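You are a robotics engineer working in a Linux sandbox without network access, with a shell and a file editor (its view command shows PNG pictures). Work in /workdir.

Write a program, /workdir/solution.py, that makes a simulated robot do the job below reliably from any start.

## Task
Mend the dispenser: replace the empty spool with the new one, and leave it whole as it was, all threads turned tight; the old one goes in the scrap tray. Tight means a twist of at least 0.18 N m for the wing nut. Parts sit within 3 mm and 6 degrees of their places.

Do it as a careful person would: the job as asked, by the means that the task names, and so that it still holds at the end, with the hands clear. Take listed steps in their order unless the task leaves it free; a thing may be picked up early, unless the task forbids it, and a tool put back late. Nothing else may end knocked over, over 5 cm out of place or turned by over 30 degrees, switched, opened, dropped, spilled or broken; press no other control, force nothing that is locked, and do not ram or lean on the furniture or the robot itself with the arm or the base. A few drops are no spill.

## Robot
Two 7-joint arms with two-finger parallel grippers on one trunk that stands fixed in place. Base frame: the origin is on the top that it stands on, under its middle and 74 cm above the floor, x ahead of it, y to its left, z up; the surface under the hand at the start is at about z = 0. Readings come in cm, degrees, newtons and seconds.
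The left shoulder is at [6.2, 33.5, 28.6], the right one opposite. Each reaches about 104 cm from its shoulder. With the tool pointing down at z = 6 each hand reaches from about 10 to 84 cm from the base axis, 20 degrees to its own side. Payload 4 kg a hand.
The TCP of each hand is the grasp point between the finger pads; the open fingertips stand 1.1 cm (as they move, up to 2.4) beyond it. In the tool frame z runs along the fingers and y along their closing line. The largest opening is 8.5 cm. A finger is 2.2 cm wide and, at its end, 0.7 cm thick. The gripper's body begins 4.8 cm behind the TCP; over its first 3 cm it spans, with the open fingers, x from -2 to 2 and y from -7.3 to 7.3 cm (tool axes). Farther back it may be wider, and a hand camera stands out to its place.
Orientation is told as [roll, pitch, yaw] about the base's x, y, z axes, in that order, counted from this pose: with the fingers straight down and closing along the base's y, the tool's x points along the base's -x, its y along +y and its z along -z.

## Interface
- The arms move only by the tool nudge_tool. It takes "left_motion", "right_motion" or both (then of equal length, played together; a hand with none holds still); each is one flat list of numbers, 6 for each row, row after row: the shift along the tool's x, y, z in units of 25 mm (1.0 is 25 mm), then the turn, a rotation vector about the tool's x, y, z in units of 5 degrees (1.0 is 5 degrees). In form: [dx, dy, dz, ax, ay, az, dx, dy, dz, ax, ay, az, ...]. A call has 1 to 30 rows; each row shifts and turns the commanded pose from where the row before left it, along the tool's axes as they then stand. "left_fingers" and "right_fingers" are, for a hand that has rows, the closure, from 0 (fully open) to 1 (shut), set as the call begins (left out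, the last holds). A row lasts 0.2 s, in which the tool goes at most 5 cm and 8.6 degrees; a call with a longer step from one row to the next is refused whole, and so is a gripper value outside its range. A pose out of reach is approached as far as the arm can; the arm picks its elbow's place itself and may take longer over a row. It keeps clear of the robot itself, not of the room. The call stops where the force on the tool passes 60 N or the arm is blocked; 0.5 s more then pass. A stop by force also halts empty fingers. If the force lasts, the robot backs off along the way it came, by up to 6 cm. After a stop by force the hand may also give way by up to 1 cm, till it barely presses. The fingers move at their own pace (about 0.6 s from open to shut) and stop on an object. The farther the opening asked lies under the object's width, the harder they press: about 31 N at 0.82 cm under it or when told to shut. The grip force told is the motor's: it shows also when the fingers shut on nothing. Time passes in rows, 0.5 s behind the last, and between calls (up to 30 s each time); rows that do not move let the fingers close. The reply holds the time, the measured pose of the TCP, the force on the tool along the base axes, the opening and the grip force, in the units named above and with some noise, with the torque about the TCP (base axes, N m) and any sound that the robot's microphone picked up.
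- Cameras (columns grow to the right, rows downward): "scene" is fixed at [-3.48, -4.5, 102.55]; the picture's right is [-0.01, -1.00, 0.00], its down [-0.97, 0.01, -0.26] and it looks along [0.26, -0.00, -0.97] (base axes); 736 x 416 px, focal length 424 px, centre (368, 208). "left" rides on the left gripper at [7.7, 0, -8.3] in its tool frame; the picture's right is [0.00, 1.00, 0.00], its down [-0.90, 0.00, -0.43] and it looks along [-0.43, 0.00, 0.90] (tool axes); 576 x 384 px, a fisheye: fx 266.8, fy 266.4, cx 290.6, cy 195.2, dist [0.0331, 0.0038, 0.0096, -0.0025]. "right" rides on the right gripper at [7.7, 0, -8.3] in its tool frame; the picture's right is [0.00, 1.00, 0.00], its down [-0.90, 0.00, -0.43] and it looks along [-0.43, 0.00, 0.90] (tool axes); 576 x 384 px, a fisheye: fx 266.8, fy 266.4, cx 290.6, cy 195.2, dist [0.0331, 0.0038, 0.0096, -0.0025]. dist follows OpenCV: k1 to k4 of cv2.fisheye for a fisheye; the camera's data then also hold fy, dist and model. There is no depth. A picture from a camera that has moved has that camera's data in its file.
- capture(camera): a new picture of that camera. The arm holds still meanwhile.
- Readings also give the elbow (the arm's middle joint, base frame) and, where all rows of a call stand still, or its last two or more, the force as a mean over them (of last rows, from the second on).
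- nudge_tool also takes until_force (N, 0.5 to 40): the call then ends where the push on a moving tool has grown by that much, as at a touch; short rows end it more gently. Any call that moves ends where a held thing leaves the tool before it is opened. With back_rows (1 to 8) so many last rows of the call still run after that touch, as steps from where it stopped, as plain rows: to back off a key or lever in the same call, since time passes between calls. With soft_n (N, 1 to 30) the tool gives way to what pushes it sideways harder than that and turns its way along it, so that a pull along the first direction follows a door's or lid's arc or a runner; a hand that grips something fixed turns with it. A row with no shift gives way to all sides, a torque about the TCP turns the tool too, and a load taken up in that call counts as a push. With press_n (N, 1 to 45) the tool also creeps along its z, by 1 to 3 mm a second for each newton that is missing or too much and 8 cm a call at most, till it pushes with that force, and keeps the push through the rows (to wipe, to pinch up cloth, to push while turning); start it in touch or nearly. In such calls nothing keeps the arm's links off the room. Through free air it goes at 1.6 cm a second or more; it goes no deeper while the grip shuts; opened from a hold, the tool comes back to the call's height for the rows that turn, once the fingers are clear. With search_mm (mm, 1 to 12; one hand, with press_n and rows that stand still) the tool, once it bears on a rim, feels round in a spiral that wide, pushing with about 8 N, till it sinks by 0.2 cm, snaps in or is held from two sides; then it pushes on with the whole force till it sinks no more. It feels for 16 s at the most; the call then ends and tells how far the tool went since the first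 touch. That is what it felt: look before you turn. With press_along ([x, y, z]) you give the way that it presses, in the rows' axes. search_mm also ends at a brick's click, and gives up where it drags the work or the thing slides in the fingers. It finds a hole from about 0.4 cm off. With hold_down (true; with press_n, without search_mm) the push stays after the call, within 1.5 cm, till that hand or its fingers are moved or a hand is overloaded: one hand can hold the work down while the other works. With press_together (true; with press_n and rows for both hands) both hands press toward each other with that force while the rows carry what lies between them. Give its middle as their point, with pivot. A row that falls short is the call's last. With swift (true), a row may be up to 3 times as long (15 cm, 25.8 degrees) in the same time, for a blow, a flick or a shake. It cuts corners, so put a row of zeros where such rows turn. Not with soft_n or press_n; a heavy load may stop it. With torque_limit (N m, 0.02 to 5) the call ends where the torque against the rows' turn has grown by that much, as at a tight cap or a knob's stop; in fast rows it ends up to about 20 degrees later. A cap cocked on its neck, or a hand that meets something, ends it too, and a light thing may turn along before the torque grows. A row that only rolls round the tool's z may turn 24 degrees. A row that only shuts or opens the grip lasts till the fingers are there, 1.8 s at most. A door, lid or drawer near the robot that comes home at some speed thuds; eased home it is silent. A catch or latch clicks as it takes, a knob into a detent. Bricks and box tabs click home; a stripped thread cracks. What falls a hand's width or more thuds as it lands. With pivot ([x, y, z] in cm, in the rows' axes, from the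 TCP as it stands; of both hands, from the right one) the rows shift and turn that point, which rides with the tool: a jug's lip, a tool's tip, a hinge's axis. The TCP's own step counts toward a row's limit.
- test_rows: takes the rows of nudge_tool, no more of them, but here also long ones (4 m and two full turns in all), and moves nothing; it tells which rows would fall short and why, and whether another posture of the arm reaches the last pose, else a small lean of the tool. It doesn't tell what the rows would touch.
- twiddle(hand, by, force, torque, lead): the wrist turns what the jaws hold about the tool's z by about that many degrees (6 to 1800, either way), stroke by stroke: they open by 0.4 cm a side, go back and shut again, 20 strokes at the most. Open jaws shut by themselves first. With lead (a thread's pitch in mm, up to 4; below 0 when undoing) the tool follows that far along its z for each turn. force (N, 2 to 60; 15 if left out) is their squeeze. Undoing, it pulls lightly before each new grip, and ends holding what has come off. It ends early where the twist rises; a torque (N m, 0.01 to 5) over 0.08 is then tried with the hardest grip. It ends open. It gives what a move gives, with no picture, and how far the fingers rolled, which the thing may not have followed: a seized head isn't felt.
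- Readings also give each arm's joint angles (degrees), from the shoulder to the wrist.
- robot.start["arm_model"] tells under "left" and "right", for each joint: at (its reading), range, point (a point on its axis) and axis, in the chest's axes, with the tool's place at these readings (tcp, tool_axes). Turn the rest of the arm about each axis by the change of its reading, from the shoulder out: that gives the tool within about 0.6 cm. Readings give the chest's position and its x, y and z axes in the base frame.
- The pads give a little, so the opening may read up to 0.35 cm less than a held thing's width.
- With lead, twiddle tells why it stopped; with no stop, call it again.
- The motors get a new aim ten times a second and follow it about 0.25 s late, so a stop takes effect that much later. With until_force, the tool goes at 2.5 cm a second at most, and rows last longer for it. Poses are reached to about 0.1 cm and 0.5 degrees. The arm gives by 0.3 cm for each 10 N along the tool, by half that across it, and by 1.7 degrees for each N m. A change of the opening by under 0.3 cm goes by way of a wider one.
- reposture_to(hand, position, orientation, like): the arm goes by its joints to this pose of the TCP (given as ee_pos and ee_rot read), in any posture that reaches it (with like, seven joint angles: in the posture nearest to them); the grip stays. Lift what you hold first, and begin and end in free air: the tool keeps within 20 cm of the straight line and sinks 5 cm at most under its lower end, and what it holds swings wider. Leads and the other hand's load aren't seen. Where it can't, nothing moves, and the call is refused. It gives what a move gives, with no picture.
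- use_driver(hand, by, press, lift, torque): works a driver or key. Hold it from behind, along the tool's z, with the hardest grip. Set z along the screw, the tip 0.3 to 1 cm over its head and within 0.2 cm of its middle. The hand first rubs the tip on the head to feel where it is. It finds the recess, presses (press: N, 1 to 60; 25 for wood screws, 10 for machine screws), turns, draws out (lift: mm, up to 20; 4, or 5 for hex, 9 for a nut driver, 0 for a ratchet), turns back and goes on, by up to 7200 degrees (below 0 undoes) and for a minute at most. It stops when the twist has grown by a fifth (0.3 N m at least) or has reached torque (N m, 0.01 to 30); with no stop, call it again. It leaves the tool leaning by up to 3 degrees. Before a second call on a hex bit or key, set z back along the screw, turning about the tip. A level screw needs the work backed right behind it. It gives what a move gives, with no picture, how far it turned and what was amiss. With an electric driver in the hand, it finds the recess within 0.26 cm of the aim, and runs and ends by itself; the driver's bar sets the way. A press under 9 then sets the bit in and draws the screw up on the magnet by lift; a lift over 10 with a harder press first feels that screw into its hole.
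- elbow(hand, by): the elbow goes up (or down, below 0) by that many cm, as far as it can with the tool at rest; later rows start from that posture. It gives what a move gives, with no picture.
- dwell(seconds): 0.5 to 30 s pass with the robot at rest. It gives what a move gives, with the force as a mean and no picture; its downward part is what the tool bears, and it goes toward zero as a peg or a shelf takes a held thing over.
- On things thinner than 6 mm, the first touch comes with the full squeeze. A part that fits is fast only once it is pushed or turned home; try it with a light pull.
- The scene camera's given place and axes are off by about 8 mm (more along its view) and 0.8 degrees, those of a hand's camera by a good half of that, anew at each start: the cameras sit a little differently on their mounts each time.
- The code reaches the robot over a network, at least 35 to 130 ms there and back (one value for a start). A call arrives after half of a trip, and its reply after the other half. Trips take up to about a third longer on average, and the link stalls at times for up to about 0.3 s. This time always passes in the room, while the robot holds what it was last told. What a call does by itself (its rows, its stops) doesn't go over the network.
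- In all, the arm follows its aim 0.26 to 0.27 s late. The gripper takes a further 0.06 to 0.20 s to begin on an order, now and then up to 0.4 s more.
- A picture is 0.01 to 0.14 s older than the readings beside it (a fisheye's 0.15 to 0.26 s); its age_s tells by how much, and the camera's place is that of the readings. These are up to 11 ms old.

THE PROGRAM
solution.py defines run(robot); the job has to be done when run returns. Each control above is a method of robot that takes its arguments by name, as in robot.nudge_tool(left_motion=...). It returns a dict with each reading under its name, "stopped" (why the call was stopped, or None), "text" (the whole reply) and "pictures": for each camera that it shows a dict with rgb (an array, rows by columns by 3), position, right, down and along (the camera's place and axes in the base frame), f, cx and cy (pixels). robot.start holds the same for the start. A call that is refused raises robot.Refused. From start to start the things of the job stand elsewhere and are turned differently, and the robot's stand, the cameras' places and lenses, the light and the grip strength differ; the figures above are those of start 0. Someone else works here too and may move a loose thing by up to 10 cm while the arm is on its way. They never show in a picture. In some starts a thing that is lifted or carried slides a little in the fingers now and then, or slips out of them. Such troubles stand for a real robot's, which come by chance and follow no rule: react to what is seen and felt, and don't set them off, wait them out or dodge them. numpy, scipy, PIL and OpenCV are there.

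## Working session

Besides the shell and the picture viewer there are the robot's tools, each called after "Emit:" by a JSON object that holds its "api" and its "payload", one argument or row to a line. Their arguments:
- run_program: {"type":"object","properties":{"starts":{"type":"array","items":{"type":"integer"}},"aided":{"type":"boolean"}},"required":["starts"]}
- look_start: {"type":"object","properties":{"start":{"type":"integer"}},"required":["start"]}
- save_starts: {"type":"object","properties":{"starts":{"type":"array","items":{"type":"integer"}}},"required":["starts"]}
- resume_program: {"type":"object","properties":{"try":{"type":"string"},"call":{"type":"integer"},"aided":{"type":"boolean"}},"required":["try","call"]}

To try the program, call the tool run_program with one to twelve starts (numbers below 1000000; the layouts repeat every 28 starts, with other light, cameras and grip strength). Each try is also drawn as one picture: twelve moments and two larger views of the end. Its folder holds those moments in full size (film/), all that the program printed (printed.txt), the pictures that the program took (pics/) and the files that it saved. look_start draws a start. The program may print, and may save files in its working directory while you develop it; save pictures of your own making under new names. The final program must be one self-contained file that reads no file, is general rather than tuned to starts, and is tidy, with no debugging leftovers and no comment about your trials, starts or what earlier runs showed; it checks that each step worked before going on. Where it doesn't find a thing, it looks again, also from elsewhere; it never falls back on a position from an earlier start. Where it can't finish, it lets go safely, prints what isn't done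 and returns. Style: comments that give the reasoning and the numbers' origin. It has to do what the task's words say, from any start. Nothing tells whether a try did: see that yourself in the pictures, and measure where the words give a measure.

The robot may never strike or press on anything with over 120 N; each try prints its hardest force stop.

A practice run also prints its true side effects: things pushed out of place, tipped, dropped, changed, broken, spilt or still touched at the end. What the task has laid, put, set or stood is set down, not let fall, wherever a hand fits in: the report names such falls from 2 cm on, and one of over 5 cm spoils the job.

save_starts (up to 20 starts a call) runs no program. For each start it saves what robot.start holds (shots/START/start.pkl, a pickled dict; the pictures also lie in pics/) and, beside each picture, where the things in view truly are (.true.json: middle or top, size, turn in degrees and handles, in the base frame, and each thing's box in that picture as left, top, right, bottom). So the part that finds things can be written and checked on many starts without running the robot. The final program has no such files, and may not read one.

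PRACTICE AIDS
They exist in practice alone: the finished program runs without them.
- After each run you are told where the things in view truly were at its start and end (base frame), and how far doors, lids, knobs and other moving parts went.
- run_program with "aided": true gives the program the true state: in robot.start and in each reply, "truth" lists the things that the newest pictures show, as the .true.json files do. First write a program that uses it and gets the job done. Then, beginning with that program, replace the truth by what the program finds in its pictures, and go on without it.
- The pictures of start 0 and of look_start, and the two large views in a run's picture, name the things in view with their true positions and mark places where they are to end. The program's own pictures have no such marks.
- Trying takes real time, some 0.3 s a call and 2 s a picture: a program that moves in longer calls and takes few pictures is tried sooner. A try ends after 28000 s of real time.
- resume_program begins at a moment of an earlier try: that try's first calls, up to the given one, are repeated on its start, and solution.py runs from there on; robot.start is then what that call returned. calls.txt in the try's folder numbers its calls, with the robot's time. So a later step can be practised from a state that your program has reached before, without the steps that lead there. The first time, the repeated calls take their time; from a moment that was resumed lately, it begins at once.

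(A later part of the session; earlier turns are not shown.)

View /workdir/runs/040_start635/film.png

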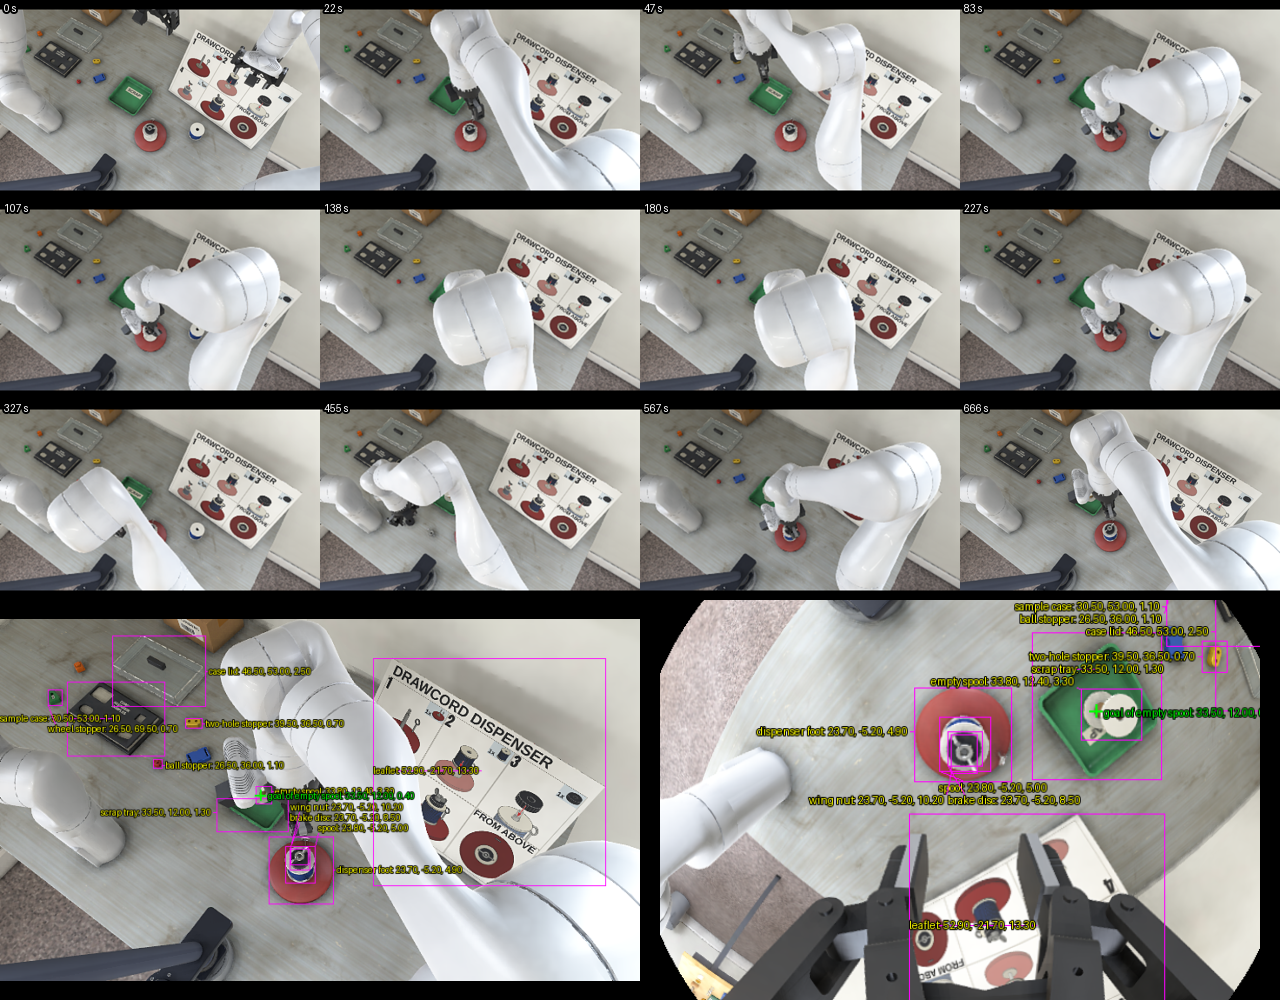

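View /workdir/runs/040_start632/film.png

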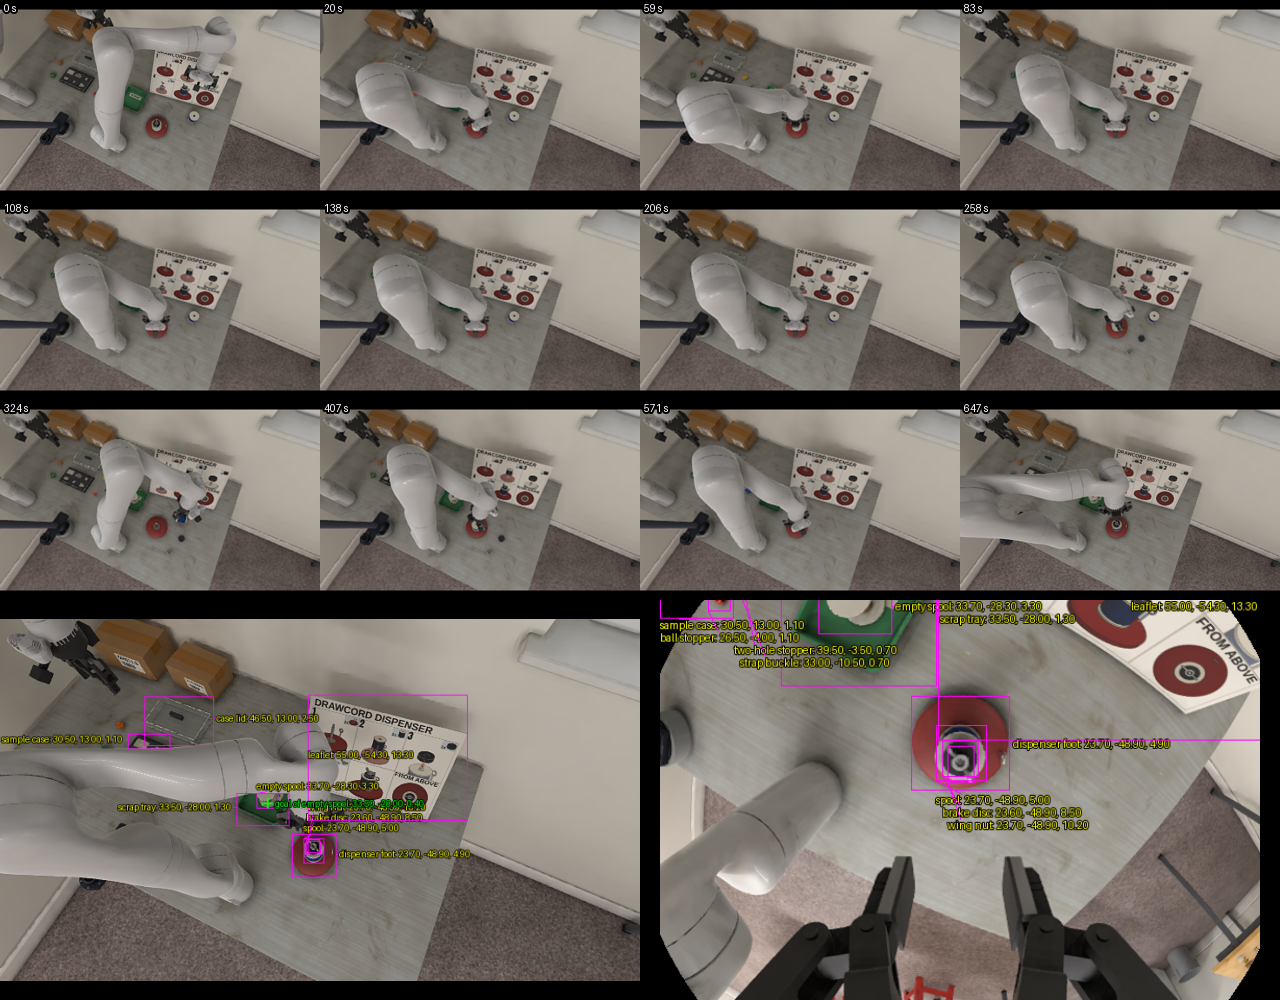

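Emit:
{"api": "run_program", "payload": {
  "starts": [645,646,647,648,649,650,651,652,653,654,655,656]
}}

```text
start 645: the program ran to its end; ended at 542 s after 259 calls; force stops 0; side effects: none; picture: runs/041_start645/film.png
truly, at the start (base frame, cm): dispenser foot middle [27.3, -52.7, 4.9], turned -127.0 degrees; spool middle [7.9, -66.4, 2.9], turned 134.0 degrees; brake disc middle [27.3, -52.7, 8.5], turned -127.0 degrees; wing nut middle [27.3, -52.7, 10.2], turned -127.0 degrees; empty spool middle [27.3, -52.7, 5.0], turned -127.0 degrees; scrap tray top [23.5, -28.0, 0.4], turned -90.0 degrees; stock carton middle [55.5, 15.0, 5.0], turned -93.0 degrees; case lid middle [36.5, 13.0, 2.5], turned -88.0 degrees; two-hole stopper middle [29.5, -3.5, 0.7], turned -55.0 degrees; strap buckle middle [23.0, -10.5, 0.7], turned -30.0 degrees
truly, at the end (base frame, cm): dispenser foot middle [27.3, -52.7, 4.9], turned -127.0 degrees; spool middle [27.3, -52.7, 5.0], turned 177.0 degrees; brake disc middle [27.3, -52.7, 8.5], turned -125.0 degrees; wing nut middle [27.3, -52.7, 10.2], turned -106.0 degrees; empty spool middle [24.0, -27.7, 3.3], turned -68.0 degrees; scrap tray top [23.5, -28.0, 0.4], turned -90.0 degrees; leaflet middle [48.7, -44.8, 13.3], turned -89.0 degrees; case lid middle [36.5, 13.0, 2.5], turned -88.0 degrees; scrap tray middle [23.5, -28.0, 1.3], turned -90.0 degrees; sample case middle [20.5, 13.0, 1.1], turned -90.0 degrees; two-hole stopper middle [29.5, -3.5, 0.7], turned -55.0 degrees; stock carton middle [55.5, 15.0, 5.0], turned -93.0 degrees; ball stopper middle [16.5, -4.0, 1.1], turned -90.0 degrees; strap buckle middle [23.0, -10.5, 0.7], turned -30.0 degrees
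The wing nut holds at least 0.29 N m.
The dispenser is mended.

start 646: the program ran to its end; ended at 538 s after 269 calls; force stops 0; side effects: none; picture: runs/041_start646/film.png
truly, at the start (base frame, cm): dispenser foot middle [27.1, 3.1, 4.9], turned -141.0 degrees; spool middle [41.8, -21.9, 2.9], turned -97.0 degrees; brake disc middle [27.1, 3.1, 8.5], turned -141.0 degrees; wing nut middle [27.1, 3.1, 10.2], turned -141.0 degrees; empty spool middle [27.1, 3.1, 5.0], turned -141.0 degrees; scrap tray top [33.5, 22.0, 0.4], turned -90.0 degrees; scrap tray middle [33.5, 22.0, 1.3], turned -90.0 degrees; leaflet middle [59.4, 7.5, 13.3], turned -98.0 degrees; strap buckle middle [33.0, 39.5, 0.7], turned -30.0 degrees; two-hole stopper middle [39.5, 46.5, 0.7], turned -55.0 degrees; ball stopper middle [26.5, 46.0, 1.1], turned -90.0 degrees
truly, at the end (base frame, cm): dispenser foot middle [27.1, 3.1, 4.9], turned -141.0 degrees; spool middle [27.1, 3.0, 5.0], turned -35.0 degrees; brake disc middle [27.1, 3.1, 8.5], turned -142.0 degrees; wing nut middle [27.1, 3.1, 10.2], turned -8.0 degrees; empty spool middle [33.5, 22.3, 3.3], turned -155.0 degrees; scrap tray top [33.5, 22.0, 0.4], turned -90.0 degrees; scrap tray middle [33.5, 22.0, 1.3], turned -90.0 degrees; sample case middle [30.5, 63.0, 1.1], turned -90.0 degrees; leaflet middle [59.4, 7.5, 13.3], turned -98.0 degrees; ball stopper middle [26.5, 46.0, 1.1], turned -90.0 degrees; case lid middle [46.5, 63.0, 2.5], turned -88.0 degrees; two-hole stopper middle [39.5, 46.5, 0.7], turned -55.0 degrees; wheel stopper middle [26.5, 79.5, 0.7], turned 60.0 degrees; strap buckle middle [33.0, 39.5, 0.7], turned -30.0 degrees
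The wing nut holds at least 0.31 N m.
The dispenser is mended.

start 647: the program ran to its end; ended at 527 s after 261 calls; force stops 0; side effects: none; picture: runs/041_start647/film.png
truly, at the start (base frame, cm): dispenser foot middle [22.9, -13.2, 4.9], turned -53.0 degrees; spool middle [40.0, -13.8, 2.9], turned -118.0 degrees; brake disc middle [22.9, -13.2, 8.5], turned -53.0 degrees; wing nut middle [22.9, -13.2, 10.2], turned -53.0 degrees; empty spool middle [22.9, -13.2, 5.0], turned -53.0 degrees; scrap tray top [33.5, 12.0, 0.4], turned -90.0 degrees; leaflet middle [56.2, -5.8, 13.3], turned -91.0 degrees; scrap tray middle [33.5, 12.0, 1.3], turned -90.0 degrees; strap buckle middle [33.0, 29.5, 0.7], turned -30.0 degrees; two-hole stopper middle [39.5, 36.5, 0.7], turned -55.0 degrees
truly, at the end (base frame, cm): dispenser foot middle [22.9, -13.2, 4.9], turned -53.0 degrees; spool middle [22.9, -13.2, 5.0], turned -108.0 degrees; brake disc middle [22.9, -13.2, 8.5], turned -58.0 degrees; wing nut middle [22.9, -13.2, 10.2], turned -18.0 degrees; empty spool middle [33.6, 12.1, 3.3], turned -45.0 degrees; scrap tray top [33.5, 12.0, 0.4], turned -90.0 degrees; case lid middle [46.5, 53.0, 2.5], turned -88.0 degrees; sample case middle [30.5, 53.0, 1.1], turned -90.0 degrees; two-hole stopper middle [39.5, 36.5, 0.7], turned -55.0 degrees; leaflet middle [56.2, -5.8, 13.3], turned -91.0 degrees; scrap tray middle [33.5, 12.0, 1.3], turned -90.0 degrees; ball stopper middle [26.5, 36.0, 1.1], turned -90.0 degrees; strap buckle middle [33.0, 29.5, 0.7], turned -30.0 degrees; stock carton middle [65.5, 55.0, 5.0], turned -93.0 degrees
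The wing nut holds at least 0.37 N m.
The dispenser is mended.

start 648: the program ran to its end; ended at 566 s after 274 calls; force stops 0; side effects: none; picture: runs/041_start648/film.png
truly, at the start (base frame, cm): dispenser foot middle [24.8, 2.8, 4.9], turned -123.0 degrees; spool middle [29.7, -13.2, 2.9], turned 98.0 degrees; brake disc middle [24.8, 2.8, 8.5], turned -123.0 degrees; wing nut middle [24.8, 2.8, 10.2], turned -123.0 degrees; empty spool middle [24.8, 2.8, 5.0], turned -123.0 degrees; scrap tray top [33.5, 22.0, 0.4], turned -90.0 degrees; leaflet middle [60.9, 0.1, 13.3], turned -86.0 degrees; two-hole stopper middle [39.5, 46.5, 0.7], turned -55.0 degrees; strap buckle middle [33.0, 39.5, 0.7], turned -30.0 degrees; scrap tray middle [33.5, 22.0, 1.3], turned -90.0 degrees; case lid middle [46.5, 63.0, 2.5], turned -88.0 degrees; ball stopper middle [26.5, 46.0, 1.1], turned -90.0 degrees; stock carton middle [65.5, 65.0, 5.0], turned -93.0 degrees
truly, at the end (base frame, cm): dispenser foot middle [24.8, 2.8, 4.9], turned -123.0 degrees; spool middle [24.8, 2.8, 5.0], turned 161.0 degrees; brake disc middle [24.8, 2.8, 8.5], turned -119.0 degrees; wing nut middle [24.8, 2.8, 10.2], turned -6.0 degrees; empty spool middle [33.6, 22.1, 3.3], turned -161.0 degrees; scrap tray top [33.5, 22.0, 0.4], turned -90.0 degrees; scrap tray middle [33.5, 22.0, 1.3], turned -90.0 degrees; sample case middle [30.5, 63.0, 1.1], turned -90.0 degrees; ball stopper middle [26.5, 46.0, 1.1], turned -90.0 degrees; case lid middle [46.5, 63.0, 2.5], turned -88.0 degrees; two-hole stopper middle [39.5, 46.5, 0.7], turned -55.0 degrees; leaflet middle [60.9, 0.1, 13.3], turned -86.0 degrees; wheel stopper middle [26.5, 79.5, 0.7], turned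 60.0 degrees; strap buckle middle [33.0, 39.5, 0.7], turned -30.0 degrees
The wing nut holds at least 0.36 N m.
The dispenser is mended.

start 649: the program ran to its end; ended at 539 s after 266 calls; force stops 0; side effects: none; picture: runs/041_start649/film.png
truly, at the start (base frame, cm): dispenser foot middle [23.3, -58.6, 4.9], turned -139.0 degrees; spool middle [18.3, -75.7, 2.9], turned 116.0 degrees; brake disc middle [23.3, -58.6, 8.5], turned -139.0 degrees; wing nut middle [23.3, -58.6, 10.2], turned -139.0 degrees; empty spool middle [23.3, -58.6, 5.0], turned -139.0 degrees; scrap tray top [23.5, -33.0, 0.4], turned -90.0 degrees; stock carton middle [55.5, 10.0, 5.0], turned -93.0 degrees; case lid middle [36.5, 8.0, 2.5], turned -88.0 degrees; two-hole stopper middle [29.5, -8.5, 0.7], turned -55.0 degrees; leaflet middle [46.6, -48.6, 13.3], turned -87.0 degrees; strap buckle middle [23.0, -15.5, 0.7], turned -30.0 degrees
truly, at the end (base frame, cm): dispenser foot middle [23.3, -58.6, 4.9], turned -139.0 degrees; spool middle [23.4, -58.6, 5.0], turned 133.0 degrees; brake disc middle [23.4, -58.6, 8.5], turned -137.0 degrees; wing nut middle [23.3, -58.6, 10.2], turned -125.0 degrees; empty spool middle [23.6, -32.5, 3.3], turned -81.0 degrees; scrap tray top [23.5, -33.0, 0.4], turned -90.0 degrees; leaflet middle [46.6, -48.6, 13.3], turned -87.0 degrees; case lid middle [36.5, 8.0, 2.5], turned -88.0 degrees; sample case middle [20.5, 8.0, 1.1], turned -90.0 degrees; scrap tray middle [23.5, -33.0, 1.3], turned -90.0 degrees; two-hole stopper middle [29.5, -8.5, 0.7], turned -55.0 degrees; ball stopper middle [16.5, -9.0, 1.1], turned -90.0 degrees; strap buckle middle [23.0, -15.5, 0.7], turned -30.0 degrees; wheel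 stopper middle [16.5, 24.5, 0.7], turned 60.0 degrees; stock carton middle [55.5, 10.0, 5.0], turned -93.0 degrees
The wing nut holds at least 0.33 N m.
The dispenser is mended.

start 650: the program ran to its end; ended at 556 s after 268 calls; force stops 0; side effects: none; picture: runs/041_start650/film.png
truly, at the start (base frame, cm): dispenser foot middle [21.9, -52.1, 4.9], turned -61.0 degrees; spool middle [26.3, -80.2, 2.9], turned 171.0 degrees; brake disc middle [21.9, -52.1, 8.5], turned -61.0 degrees; wing nut middle [21.9, -52.1, 10.2], turned -61.0 degrees; empty spool middle [21.9, -52.1, 5.0], turned -61.0 degrees; scrap tray top [28.5, -33.0, 0.4], turned -90.0 degrees; case lid middle [41.5, 8.0, 2.5], turned -88.0 degrees; stock carton middle [60.5, 10.0, 5.0], turned -93.0 degrees; two-hole stopper middle [34.5, -8.5, 0.7], turned -55.0 degrees; sample case middle [25.5, 8.0, 1.1], turned -90.0 degrees; strap buckle middle [28.0, -15.5, 0.7], turned -30.0 degrees
truly, at the end (base frame, cm): dispenser foot middle [22.0, -52.1, 4.9], turned -61.0 degrees; spool middle [22.0, -52.1, 5.0], turned -142.0 degrees; brake disc middle [21.9, -52.1, 8.5], turned -60.0 degrees; wing nut middle [22.0, -52.1, 10.2], turned 58.0 degrees; empty spool middle [28.8, -32.6, 3.3], turned -39.0 degrees; scrap tray top [28.5, -33.0, 0.4], turned -90.0 degrees; scrap tray middle [28.5, -33.0, 1.3], turned -90.0 degrees; sample case middle [25.5, 8.0, 1.1], turned -90.0 degrees; case lid middle [41.5, 8.0, 2.5], turned -88.0 degrees; leaflet middle [53.8, -57.7, 13.3], turned -95.0 degrees; ball stopper middle [21.5, -9.0, 1.1], turned -90.0 degrees; two-hole stopper middle [34.5, -8.5, 0.7], turned -55.0 degrees; wheel stopper middle [21.5, 24.5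, 0.7], turned 60.0 degrees; strap buckle middle [28.0, -15.5, 0.7], turned -30.0 degrees
The wing nut holds at least 0.44 N m.
The dispenser is mended.

start 651: the program ran to its end; ended at 580 s after 272 calls; force stops 0; side effects: none; picture: runs/041_start651/film.png
truly, at the start (base frame, cm): dispenser foot middle [24.1, -10.2, 4.9], turned -92.0 degrees; spool middle [38.6, -21.6, 2.9], turned 123.0 degrees; brake disc middle [24.1, -10.2, 8.5], turned -92.0 degrees; wing nut middle [24.1, -10.2, 10.2], turned -92.0 degrees; empty spool middle [24.1, -10.2, 5.0], turned -92.0 degrees; scrap tray top [33.5, 12.0, 0.4], turned -90.0 degrees; leaflet middle [58.0, -15.6, 13.3], turned -93.0 degrees; scrap tray middle [33.5, 12.0, 1.3], turned -90.0 degrees
truly, at the end (base frame, cm): dispenser foot middle [24.0, -10.2, 4.9], turned -92.0 degrees; spool middle [24.1, -10.2, 5.0], turned 147.0 degrees; brake disc middle [24.0, -10.2, 8.5], turned -92.0 degrees; wing nut middle [24.0, -10.2, 10.2], turned -19.0 degrees; empty spool middle [33.6, 12.3, 3.3], turned -77.0 degrees; scrap tray top [33.5, 12.0, 0.4], turned -90.0 degrees; case lid middle [46.5, 53.0, 2.5], turned -88.0 degrees; sample case middle [30.5, 53.0, 1.1], turned -90.0 degrees; scrap tray middle [33.5, 12.0, 1.3], turned -90.0 degrees; two-hole stopper middle [39.5, 36.5, 0.7], turned -55.0 degrees; leaflet middle [58.0, -15.6, 13.3], turned -93.0 degrees; ball stopper middle [26.5, 36.0, 1.1], turned -90.0 degrees; strap buckle middle [33.0, 29.5, 0.7], turned -30.0 degrees; wheel stopper middle [26.5, 69.5, 0.7], turned 60.0 degrees; stock carton middle [65.5, 55.0, 5.0], turned -93.0 degrees
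The wing nut holds at least 0.33 N m.
The dispenser is mended.

start 652: the program ran to its end; ended at 581 s after 284 calls; force stops 0; side effects: none; picture: runs/041_start652/film.png
truly, at the start (base frame, cm): dispenser foot middle [29.3, -52.0, 4.9], turned -75.0 degrees; spool middle [13.3, -63.6, 2.9], turned -112.0 degrees; brake disc middle [29.3, -52.0, 8.5], turned -75.0 degrees; wing nut middle [29.3, -52.0, 10.2], turned -75.0 degrees; empty spool middle [29.3, -52.0, 5.0], turned -75.0 degrees; scrap tray top [23.5, -33.0, 0.4], turned -90.0 degrees; stock carton middle [55.5, 10.0, 5.0], turned -93.0 degrees; case lid middle [36.5, 8.0, 2.5], turned -88.0 degrees; two-hole stopper middle [29.5, -8.5, 0.7], turned -55.0 degrees; leaflet middle [51.2, -59.3, 13.3], turned -91.0 degrees; strap buckle middle [23.0, -15.5, 0.7], turned -30.0 degrees
truly, at the end (base frame, cm): dispenser foot middle [29.4, -52.0, 4.9], turned -75.0 degrees; spool middle [29.4, -52.0, 5.0], turned -79.0 degrees; brake disc middle [29.4, -52.0, 8.5], turned -74.0 degrees; wing nut middle [29.4, -52.0, 10.2], turned 68.0 degrees; empty spool middle [23.6, -32.7, 3.3], turned -44.0 degrees; scrap tray top [23.5, -33.0, 0.4], turned -90.0 degrees; leaflet middle [51.2, -59.3, 13.3], turned -91.0 degrees; scrap tray middle [23.5, -33.0, 1.3], turned -90.0 degrees; case lid middle [36.5, 8.0, 2.5], turned -88.0 degrees; sample case middle [20.5, 8.0, 1.1], turned -90.0 degrees; two-hole stopper middle [29.5, -8.5, 0.7], turned -55.0 degrees; ball stopper middle [16.5, -9.0, 1.1], turned -90.0 degrees; strap buckle middle [23.0, -15.5, 0.7], turned -30.0 degrees; wheel stopper middle [16.5, 24.5, 0.7], turned 60.0 degrees; stock carton middle [55.5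, 10.0, 5.0], turned -93.0 degrees
The wing nut holds at least 0.37 N m.
The dispenser is mended.

start 653: the program ran to its end; ended at 541 s after 258 calls; force stops 0; side effects: none; picture: runs/041_start653/film.png
truly, at the start (base frame, cm): dispenser foot middle [20.8, -6.0, 4.9], turned -155.0 degrees; spool middle [39.0, -11.5, 2.9], turned 1.0 degrees; brake disc middle [20.8, -6.0, 8.5], turned -155.0 degrees; wing nut middle [20.8, -6.0, 10.2], turned -155.0 degrees; empty spool middle [20.8, -6.0, 5.0], turned -155.0 degrees; scrap tray top [33.5, 12.0, 0.4], turned -90.0 degrees; leaflet middle [58.2, -20.6, 13.3], turned -84.0 degrees; scrap tray middle [33.5, 12.0, 1.3], turned -90.0 degrees; strap buckle middle [33.0, 29.5, 0.7], turned -30.0 degrees; two-hole stopper middle [39.5, 36.5, 0.7], turned -55.0 degrees; ball stopper middle [26.5, 36.0, 1.1], turned -90.0 degrees
truly, at the end (base frame, cm): dispenser foot middle [20.8, -6.0, 4.9], turned -155.0 degrees; spool middle [20.8, -6.0, 5.0], turned 38.0 degrees; brake disc middle [20.8, -6.0, 8.5], turned -155.0 degrees; wing nut middle [20.8, -6.0, 10.2], turned -6.0 degrees; empty spool middle [33.7, 12.2, 3.3], turned -167.0 degrees; scrap tray top [33.5, 12.0, 0.4], turned -90.0 degrees; case lid middle [46.5, 53.0, 2.5], turned -88.0 degrees; scrap tray middle [33.5, 12.0, 1.3], turned -90.0 degrees; sample case middle [30.5, 53.0, 1.1], turned -90.0 degrees; two-hole stopper middle [39.5, 36.5, 0.7], turned -55.0 degrees; ball stopper middle [26.5, 36.0, 1.1], turned -90.0 degrees; strap buckle middle [33.0, 29.5, 0.7], turned -30.0 degrees; wheel stopper middle [26.5, 69.5, 0.7], turned 60.0 degrees; stock carton middle [65.5, 55.0, 5.0], turned -93.0 degrees
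The wing nut holds at least 0.35 N m.
The dispenser is mended.

start 654: the program ran to its end; ended at 603 s after 293 calls; force stops 0; side effects: none; picture: runs/041_start654/film.png
truly, at the start (base frame, cm): dispenser foot middle [34.6, -44.4, 4.9], turned -78.0 degrees; spool middle [24.1, -60.6, 2.9], turned 101.0 degrees; brake disc middle [34.6, -44.4, 8.5], turned -78.0 degrees; wing nut middle [34.6, -44.4, 10.2], turned -78.0 degrees; empty spool middle [34.6, -44.4, 5.0], turned -78.0 degrees; scrap tray top [28.5, -28.0, 0.4], turned -90.0 degrees; two-hole stopper middle [34.5, -3.5, 0.7], turned -55.0 degrees; leaflet middle [56.0, -52.6, 13.3], turned -90.0 degrees; strap buckle middle [28.0, -10.5, 0.7], turned -30.0 degrees; scrap tray middle [28.5, -28.0, 1.3], turned -90.0 degrees; case lid middle [41.5, 13.0, 2.5], turned -88.0 degrees; stock carton middle [60.5, 15.0, 5.0], turned -93.0 degrees; ball stopper middle [21.5, -4.0, 1.1], turned -90.0 degrees; sample case middle [25.5, 13.0, 1.1], turned -90.0 degrees
truly, at the end (base frame, cm): dispenser foot middle [34.6, -44.4, 4.9], turned -78.0 degrees; spool middle [34.5, -44.4, 5.0], turned 144.0 degrees; brake disc middle [34.5, -44.4, 8.5], turned -93.0 degrees; wing nut middle [34.6, -44.4, 10.2], turned -90.0 degrees; empty spool middle [28.6, -27.7, 3.3], turned -43.0 degrees; scrap tray top [28.5, -28.0, 0.4], turned -90.0 degrees; leaflet middle [56.0, -52.6, 13.3], turned -90.0 degrees; scrap tray middle [28.5, -28.0, 1.3], turned -90.0 degrees; case lid middle [41.5, 13.0, 2.5], turned -88.0 degrees; sample case middle [25.5, 13.0, 1.1], turned -90.0 degrees; stock carton middle [60.5, 15.0, 5.0], turned -93.0 degrees; two-hole stopper middle [34.5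, -3.5, 0.7], turned -55.0 degrees; wheel stopper middle [21.5, 29.5, 0.7], turned 60.0 degrees; ball stopper middle [21.5, -4.0, 1.1], turned -90.0 degrees
Trying again with the new spool: stopped in row 9 (right hand): the held thing left the tool; the commanded pose is now the measured one.
The wing nut holds at least 0.32 N m.
The dispenser is mended.

start 655: the program ran to its end; ended at 591 s after 277 calls; force stops 0; side effects: none; picture: runs/041_start655/film.png
truly, at the start (base frame, cm): dispenser foot middle [19.3, -11.4, 4.9], turned -136.0 degrees; spool middle [36.3, -16.3, 2.9], turned 76.0 degrees; brake disc middle [19.3, -11.4, 8.5], turned -136.0 degrees; wing nut middle [19.3, -11.4, 10.2], turned -136.0 degrees; empty spool middle [19.3, -11.4, 5.0], turned -136.0 degrees; scrap tray top [33.5, 12.0, 0.4], turned -90.0 degrees; leaflet middle [56.7, -19.2, 13.3], turned -87.0 degrees; scrap tray middle [33.5, 12.0, 1.3], turned -90.0 degrees
truly, at the end (base frame, cm): dispenser foot middle [19.2, -11.4, 4.9], turned -136.0 degrees; spool middle [19.2, -11.4, 5.0], turned 144.0 degrees; brake disc middle [19.3, -11.4, 8.5], turned -135.0 degrees; wing nut middle [19.2, -11.4, 10.2], turned -10.0 degrees; empty spool middle [33.8, 12.2, 3.3], turned -166.0 degrees; scrap tray top [33.5, 12.0, 0.4], turned -90.0 degrees; case lid middle [46.5, 53.0, 2.5], turned -88.0 degrees; sample case middle [30.5, 53.0, 1.1], turned -90.0 degrees; two-hole stopper middle [39.5, 36.5, 0.7], turned -55.0 degrees; scrap tray middle [33.5, 12.0, 1.3], turned -90.0 degrees; ball stopper middle [26.5, 36.0, 1.1], turned -90.0 degrees; strap buckle middle [33.0, 29.5, 0.7], turned -30.0 degrees; wheel stopper middle [26.5, 69.5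, 0.7], turned 60.0 degrees; leaflet middle [56.7, -19.2, 13.3], turned -87.0 degrees; stock carton middle [65.5, 55.0, 5.0], turned -93.0 degrees
The wing nut holds at least 0.37 N m.
The dispenser is mended.

start 656: the program ran to its end; ended at 540 s after 259 calls; force stops 0; side effects: none; picture: runs/041_start656/film.png
truly, at the start (base frame, cm): dispenser foot middle [34.4, -14.0, 4.9], turned -86.0 degrees; spool middle [20.9, -19.5, 2.9], turned -90.0 degrees; brake disc middle [34.4, -14.0, 8.5], turned -86.0 degrees; wing nut middle [34.4, -14.0, 10.2], turned -86.0 degrees; empty spool middle [34.4, -14.0, 5.0], turned -86.0 degrees; scrap tray top [33.5, 12.0, 0.4], turned -90.0 degrees; leaflet middle [56.3, -14.6, 13.3], turned -85.0 degrees; scrap tray middle [33.5, 12.0, 1.3], turned -90.0 degrees; strap buckle middle [33.0, 29.5, 0.7], turned -30.0 degrees
truly, at the end (base frame, cm): dispenser foot middle [34.4, -14.0, 4.9], turned -86.0 degrees; spool middle [34.4, -14.1, 5.0], turned -98.0 degrees; brake disc middle [34.5, -14.0, 8.5], turned -86.0 degrees; wing nut middle [34.4, -14.0, 10.2], turned -34.0 degrees; empty spool middle [33.9, 12.2, 3.3], turned -61.0 degrees; scrap tray top [33.5, 12.0, 0.4], turned -90.0 degrees; leaflet middle [56.3, -14.6, 13.3], turned -85.0 degrees; case lid middle [46.5, 53.0, 2.5], turned -88.0 degrees; sample case middle [30.5, 53.0, 1.1], turned -90.0 degrees; scrap tray middle [33.5, 12.0, 1.3], turned -90.0 degrees; two-hole stopper middle [39.5, 36.5, 0.7], turned -55.0 degrees; ball stopper middle [26.5, 36.0, 1.1], turned -90.0 degrees; strap buckle middle [33.0, 29.5, 0.7], turned -30.0 degrees; stock carton middle [65.5, 55.0, 5.0], turned -93.0 degrees
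The wing nut holds at least 0.33 N m.
The dispenser is mended.
```

```bash
cd /workdir; md5sum solution.py sol_039.py; ls runs | tail -4
```

```text
6e025cb567d6aee9a010fa573d80f6f3  solution.py
6e025cb567d6aee9a010fa573d80f6f3  sol_039.py
041_start653
041_start654
041_start655
041_start656
```

Emit:
{"api": "run_program", "payload": {
  "starts": [657,658,659]
}}

```text
start 657: the program ran to its end; ended at 604 s after 274 calls; force stops 0; side effects: none; picture: runs/042_start657/film.png
truly, at the start (base frame, cm): dispenser foot middle [22.1, -56.0, 4.9], turned -100.0 degrees; spool middle [24.6, -76.0, 2.9], turned 52.0 degrees; brake disc middle [22.1, -56.0, 8.5], turned -100.0 degrees; wing nut middle [22.1, -56.0, 10.2], turned -100.0 degrees; empty spool middle [22.1, -56.0, 5.0], turned -100.0 degrees; scrap tray top [28.5, -33.0, 0.4], turned -90.0 degrees; stock carton middle [60.5, 10.0, 5.0], turned -93.0 degrees; case lid middle [41.5, 8.0, 2.5], turned -88.0 degrees; two-hole stopper middle [34.5, -8.5, 0.7], turned -55.0 degrees; leaflet middle [51.7, -40.7, 13.3], turned -100.0 degrees; strap buckle middle [28.0, -15.5, 0.7], turned -30.0 degrees; ball stopper middle [21.5, -9.0, 1.1], turned -90.0 degrees; sample case middle [25.5, 8.0, 1.1], turned -90.0 degrees; scrap tray middle [28.5, -33.0, 1.3], turned -90.0 degrees
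truly, at the end (base frame, cm): dispenser foot middle [22.1, -56.0, 4.9], turned -100.0 degrees; spool middle [22.1, -56.0, 5.0], turned 63.0 degrees; brake disc middle [22.1, -56.0, 8.5], turned -94.0 degrees; wing nut middle [22.1, -56.0, 10.2], turned 57.0 degrees; empty spool middle [28.9, -33.3, 3.3], turned -45.0 degrees; scrap tray top [28.5, -33.0, 0.4], turned -90.0 degrees; sample case middle [25.5, 8.0, 1.1], turned -90.0 degrees; scrap tray middle [28.5, -33.0, 1.3], turned -90.0 degrees; case lid middle [41.5, 8.0, 2.5], turned -88.0 degrees; leaflet middle [51.7, -40.7, 13.3], turned -100.0 degrees; ball stopper middle [21.5, -9.0, 1.1], turned -90.0 degrees; two-hole stopper middle [34.5, -8.5, 0.7], turned -55.0 degrees; wheel stopper middle [21.5, 24.5, 0.7], turned 60.0 degrees; strap buckle middle [28.0, -15.5, 0.7], turned -30.0 degrees
Trying again with the wing nut: the wing nut slipped out.
The wing nut holds at least 0.40 N m.
The dispenser is mended.

start 658: the program ran to its end; ended at 600 s after 295 calls; force stops 0; side effects: none; picture: runs/042_start658/film.png
truly, at the start (base frame, cm): dispenser foot middle [20.8, -53.7, 4.9], turned -95.0 degrees; spool middle [25.7, -69.4, 2.9], turned -106.0 degrees; brake disc middle [20.8, -53.7, 8.5], turned -95.0 degrees; wing nut middle [20.8, -53.7, 10.2], turned -95.0 degrees; empty spool middle [20.8, -53.7, 5.0], turned -95.0 degrees; scrap tray top [33.5, -33.0, 0.4], turned -90.0 degrees; two-hole stopper middle [39.5, -8.5, 0.7], turned -55.0 degrees; case lid middle [46.5, 8.0, 2.5], turned -88.0 degrees; strap buckle middle [33.0, -15.5, 0.7], turned -30.0 degrees; ball stopper middle [26.5, -9.0, 1.1], turned -90.0 degrees; stock carton middle [65.5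, 10.0, 5.0], turned -93.0 degrees; sample case middle [30.5, 8.0, 1.1], turned -90.0 degrees
truly, at the end (base frame, cm): dispenser foot middle [20.9, -53.7, 4.9], turned -95.0 degrees; spool middle [20.9, -53.7, 5.0], turned 175.0 degrees; brake disc middle [20.9, -53.7, 8.5], turned -89.0 degrees; wing nut middle [20.9, -53.7, 10.2], turned -120.0 degrees; empty spool middle [33.7, -33.3, 3.3], turned -36.0 degrees; scrap tray top [33.5, -33.0, 0.4], turned -90.0 degrees; sample case middle [30.5, 8.0, 1.1], turned -90.0 degrees; scrap tray middle [33.5, -33.0, 1.3], turned -90.0 degrees; ball stopper middle [26.5, -9.0, 1.1], turned -90.0 degrees; case lid middle [46.5, 8.0, 2.5], turned -88.0 degrees; two-hole stopper middle [39.5, -8.5, 0.7], turned -55.0 degrees; wheel stopper middle [26.5, 24.5, 0.7], turned 60.0 degrees; leaflet middle [56.2, -42.9, 13.3], turned -103.0 degrees; strap buckle middle [33.0, -15.5, 0.7], turned -30.0 degrees
Trying again with the new spool: stopped in row 11 (right hand): the held thing left the tool; the commanded pose is now the measured one.
The wing nut holds at least 0.31 N m.
The dispenser is mended.

start 659: the program ran to its end; ended at 564 s after 258 calls; force stops 0; side effects: none; picture: runs/042_start659/film.png
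truly, at the start (base frame, cm): dispenser foot middle [22.8, -47.5, 4.9], turned -132.0 degrees; spool middle [13.4, -63.2, 2.9], turned -151.0 degrees; brake disc middle [22.8, -47.5, 8.5], turned -132.0 degrees; wing nut middle [22.8, -47.5, 10.2], turned -132.0 degrees; empty spool middle [22.8, -47.5, 5.0], turned -132.0 degrees; scrap tray top [23.5, -28.0, 0.4], turned -90.0 degrees; leaflet middle [49.4, -45.8, 13.3], turned -96.0 degrees; two-hole stopper middle [29.5, -3.5, 0.7], turned -55.0 degrees; strap buckle middle [23.0, -10.5, 0.7], turned -30.0 degrees; case lid middle [36.5, 13.0, 2.5], turned -88.0 degrees; ball stopper middle [16.5, -4.0, 1.1], turned -90.0 degrees; stock carton middle [55.5, 15.0, 5.0], turned -93.0 degrees; scrap tray middle [23.5, -28.0, 1.3], turned -90.0 degrees
truly, at the end (base frame, cm): dispenser foot middle [22.7, -47.5, 4.9], turned -132.0 degrees; spool middle [22.7, -47.4, 5.0], turned -115.0 degrees; brake disc middle [22.7, -47.5, 8.5], turned -132.0 degrees; wing nut middle [22.7, -47.5, 10.2], turned -109.0 degrees; empty spool middle [23.8, -27.8, 3.3], turned -74.0 degrees; scrap tray top [23.5, -28.0, 0.4], turned -90.0 degrees; leaflet middle [49.4, -45.8, 13.3], turned -96.0 degrees; scrap tray middle [23.5, -28.0, 1.3], turned -90.0 degrees; case lid middle [36.5, 13.0, 2.5], turned -88.0 degrees; sample case middle [20.5, 13.0, 1.1], turned -90.0 degrees; two-hole stopper middle [29.5, -3.5, 0.7], turned -55.0 degrees; stock carton middle [55.5, 15.0, 5.0], turned -93.0 degrees; ball stopper middle [16.5, -4.0, 1.1], turned -90.0 degrees; strap buckle middle [23.0, -10.5, 0.7], turned -30.0 degrees; wheel stopper middle [16.5, 29.5, 0.7], turned 60.0 degrees
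The wing nut holds at least 0.32 N m.
The dispenser is mended.
```

View /workdir/runs/042_start657/film.png

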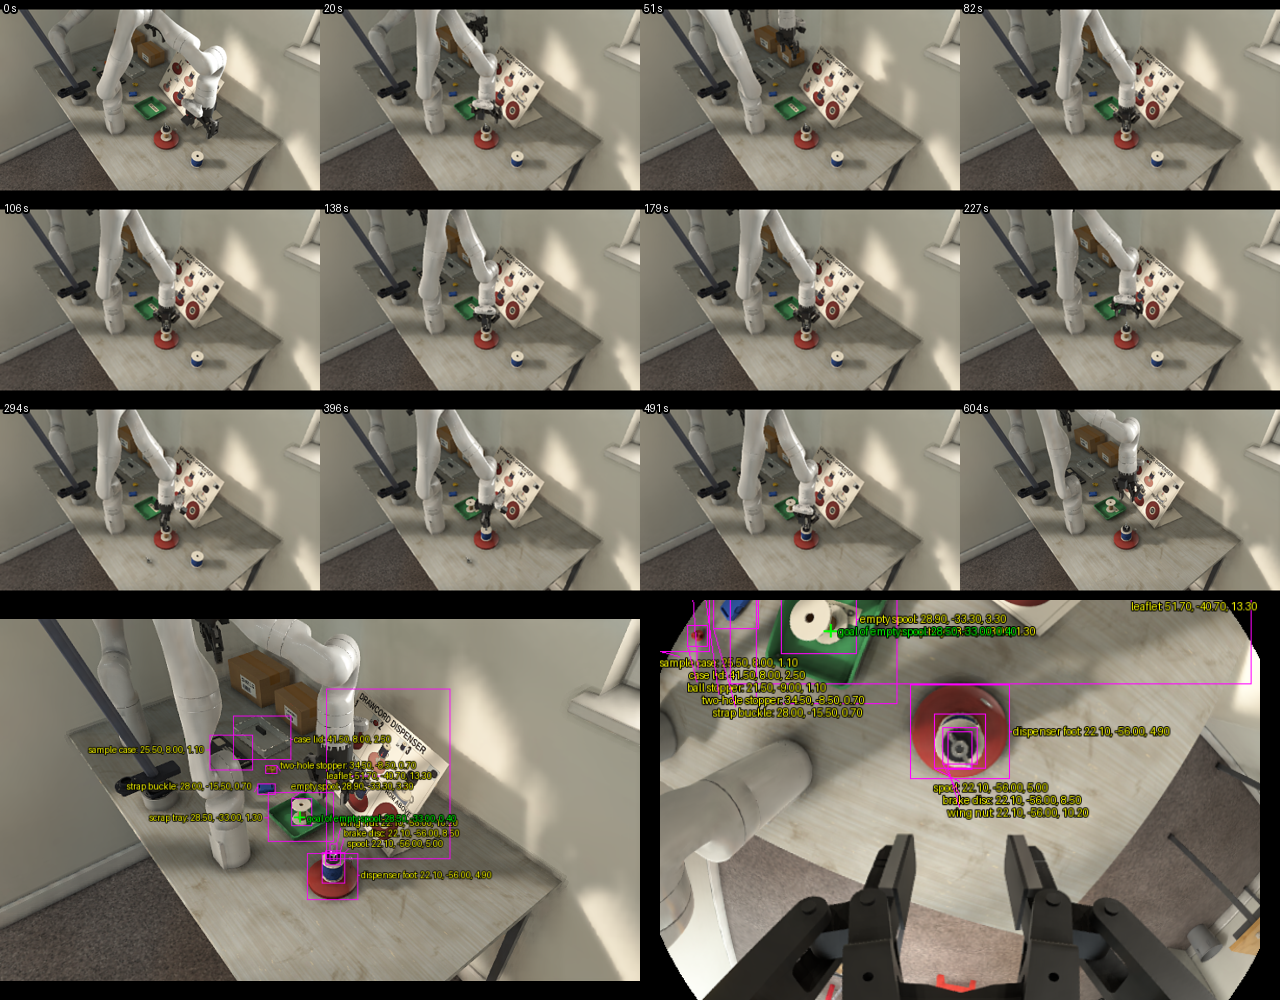

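```bash
cd /workdir; for d in runs/039_* runs/040_* runs/041_* runs/042_*; do cmp -s $d/solution.py solution.py || echo "differs $d"; done; ls -d runs/039_* runs/040_* runs/041_* runs/042_* | sed 's/.*start//' | awk '{print $1 % 28}' | sort -nu | wc -l; grep -H Trying runs/039_*/printed.txt runs/04[012]_*/printed.txt | cut -c1-90; cat runs/039_*/printed.txt runs/04[012]_*/printed.txt | grep -o 'least [0-9.]*' | sort | sed -n '1p;$p'
```

```text
28
runs/040_start632/printed.txt:Trying again with the new spool: stopped in row 15 (right ha
runs/040_start635/printed.txt:Trying again with the wing nut: stopped in row 15 (right han
runs/040_start635/printed.txt:Trying again with the wing nut: the wing nut slipped out.
runs/041_start654/printed.txt:Trying again with the new spool: stopped in row 9 (right han
runs/042_start657/printed.txt:Trying again with the wing nut: the wing nut slipped out.
runs/042_start658/printed.txt:Trying again with the new spool: stopped in row 11 (right ha
least 0.28
least 0.44
```

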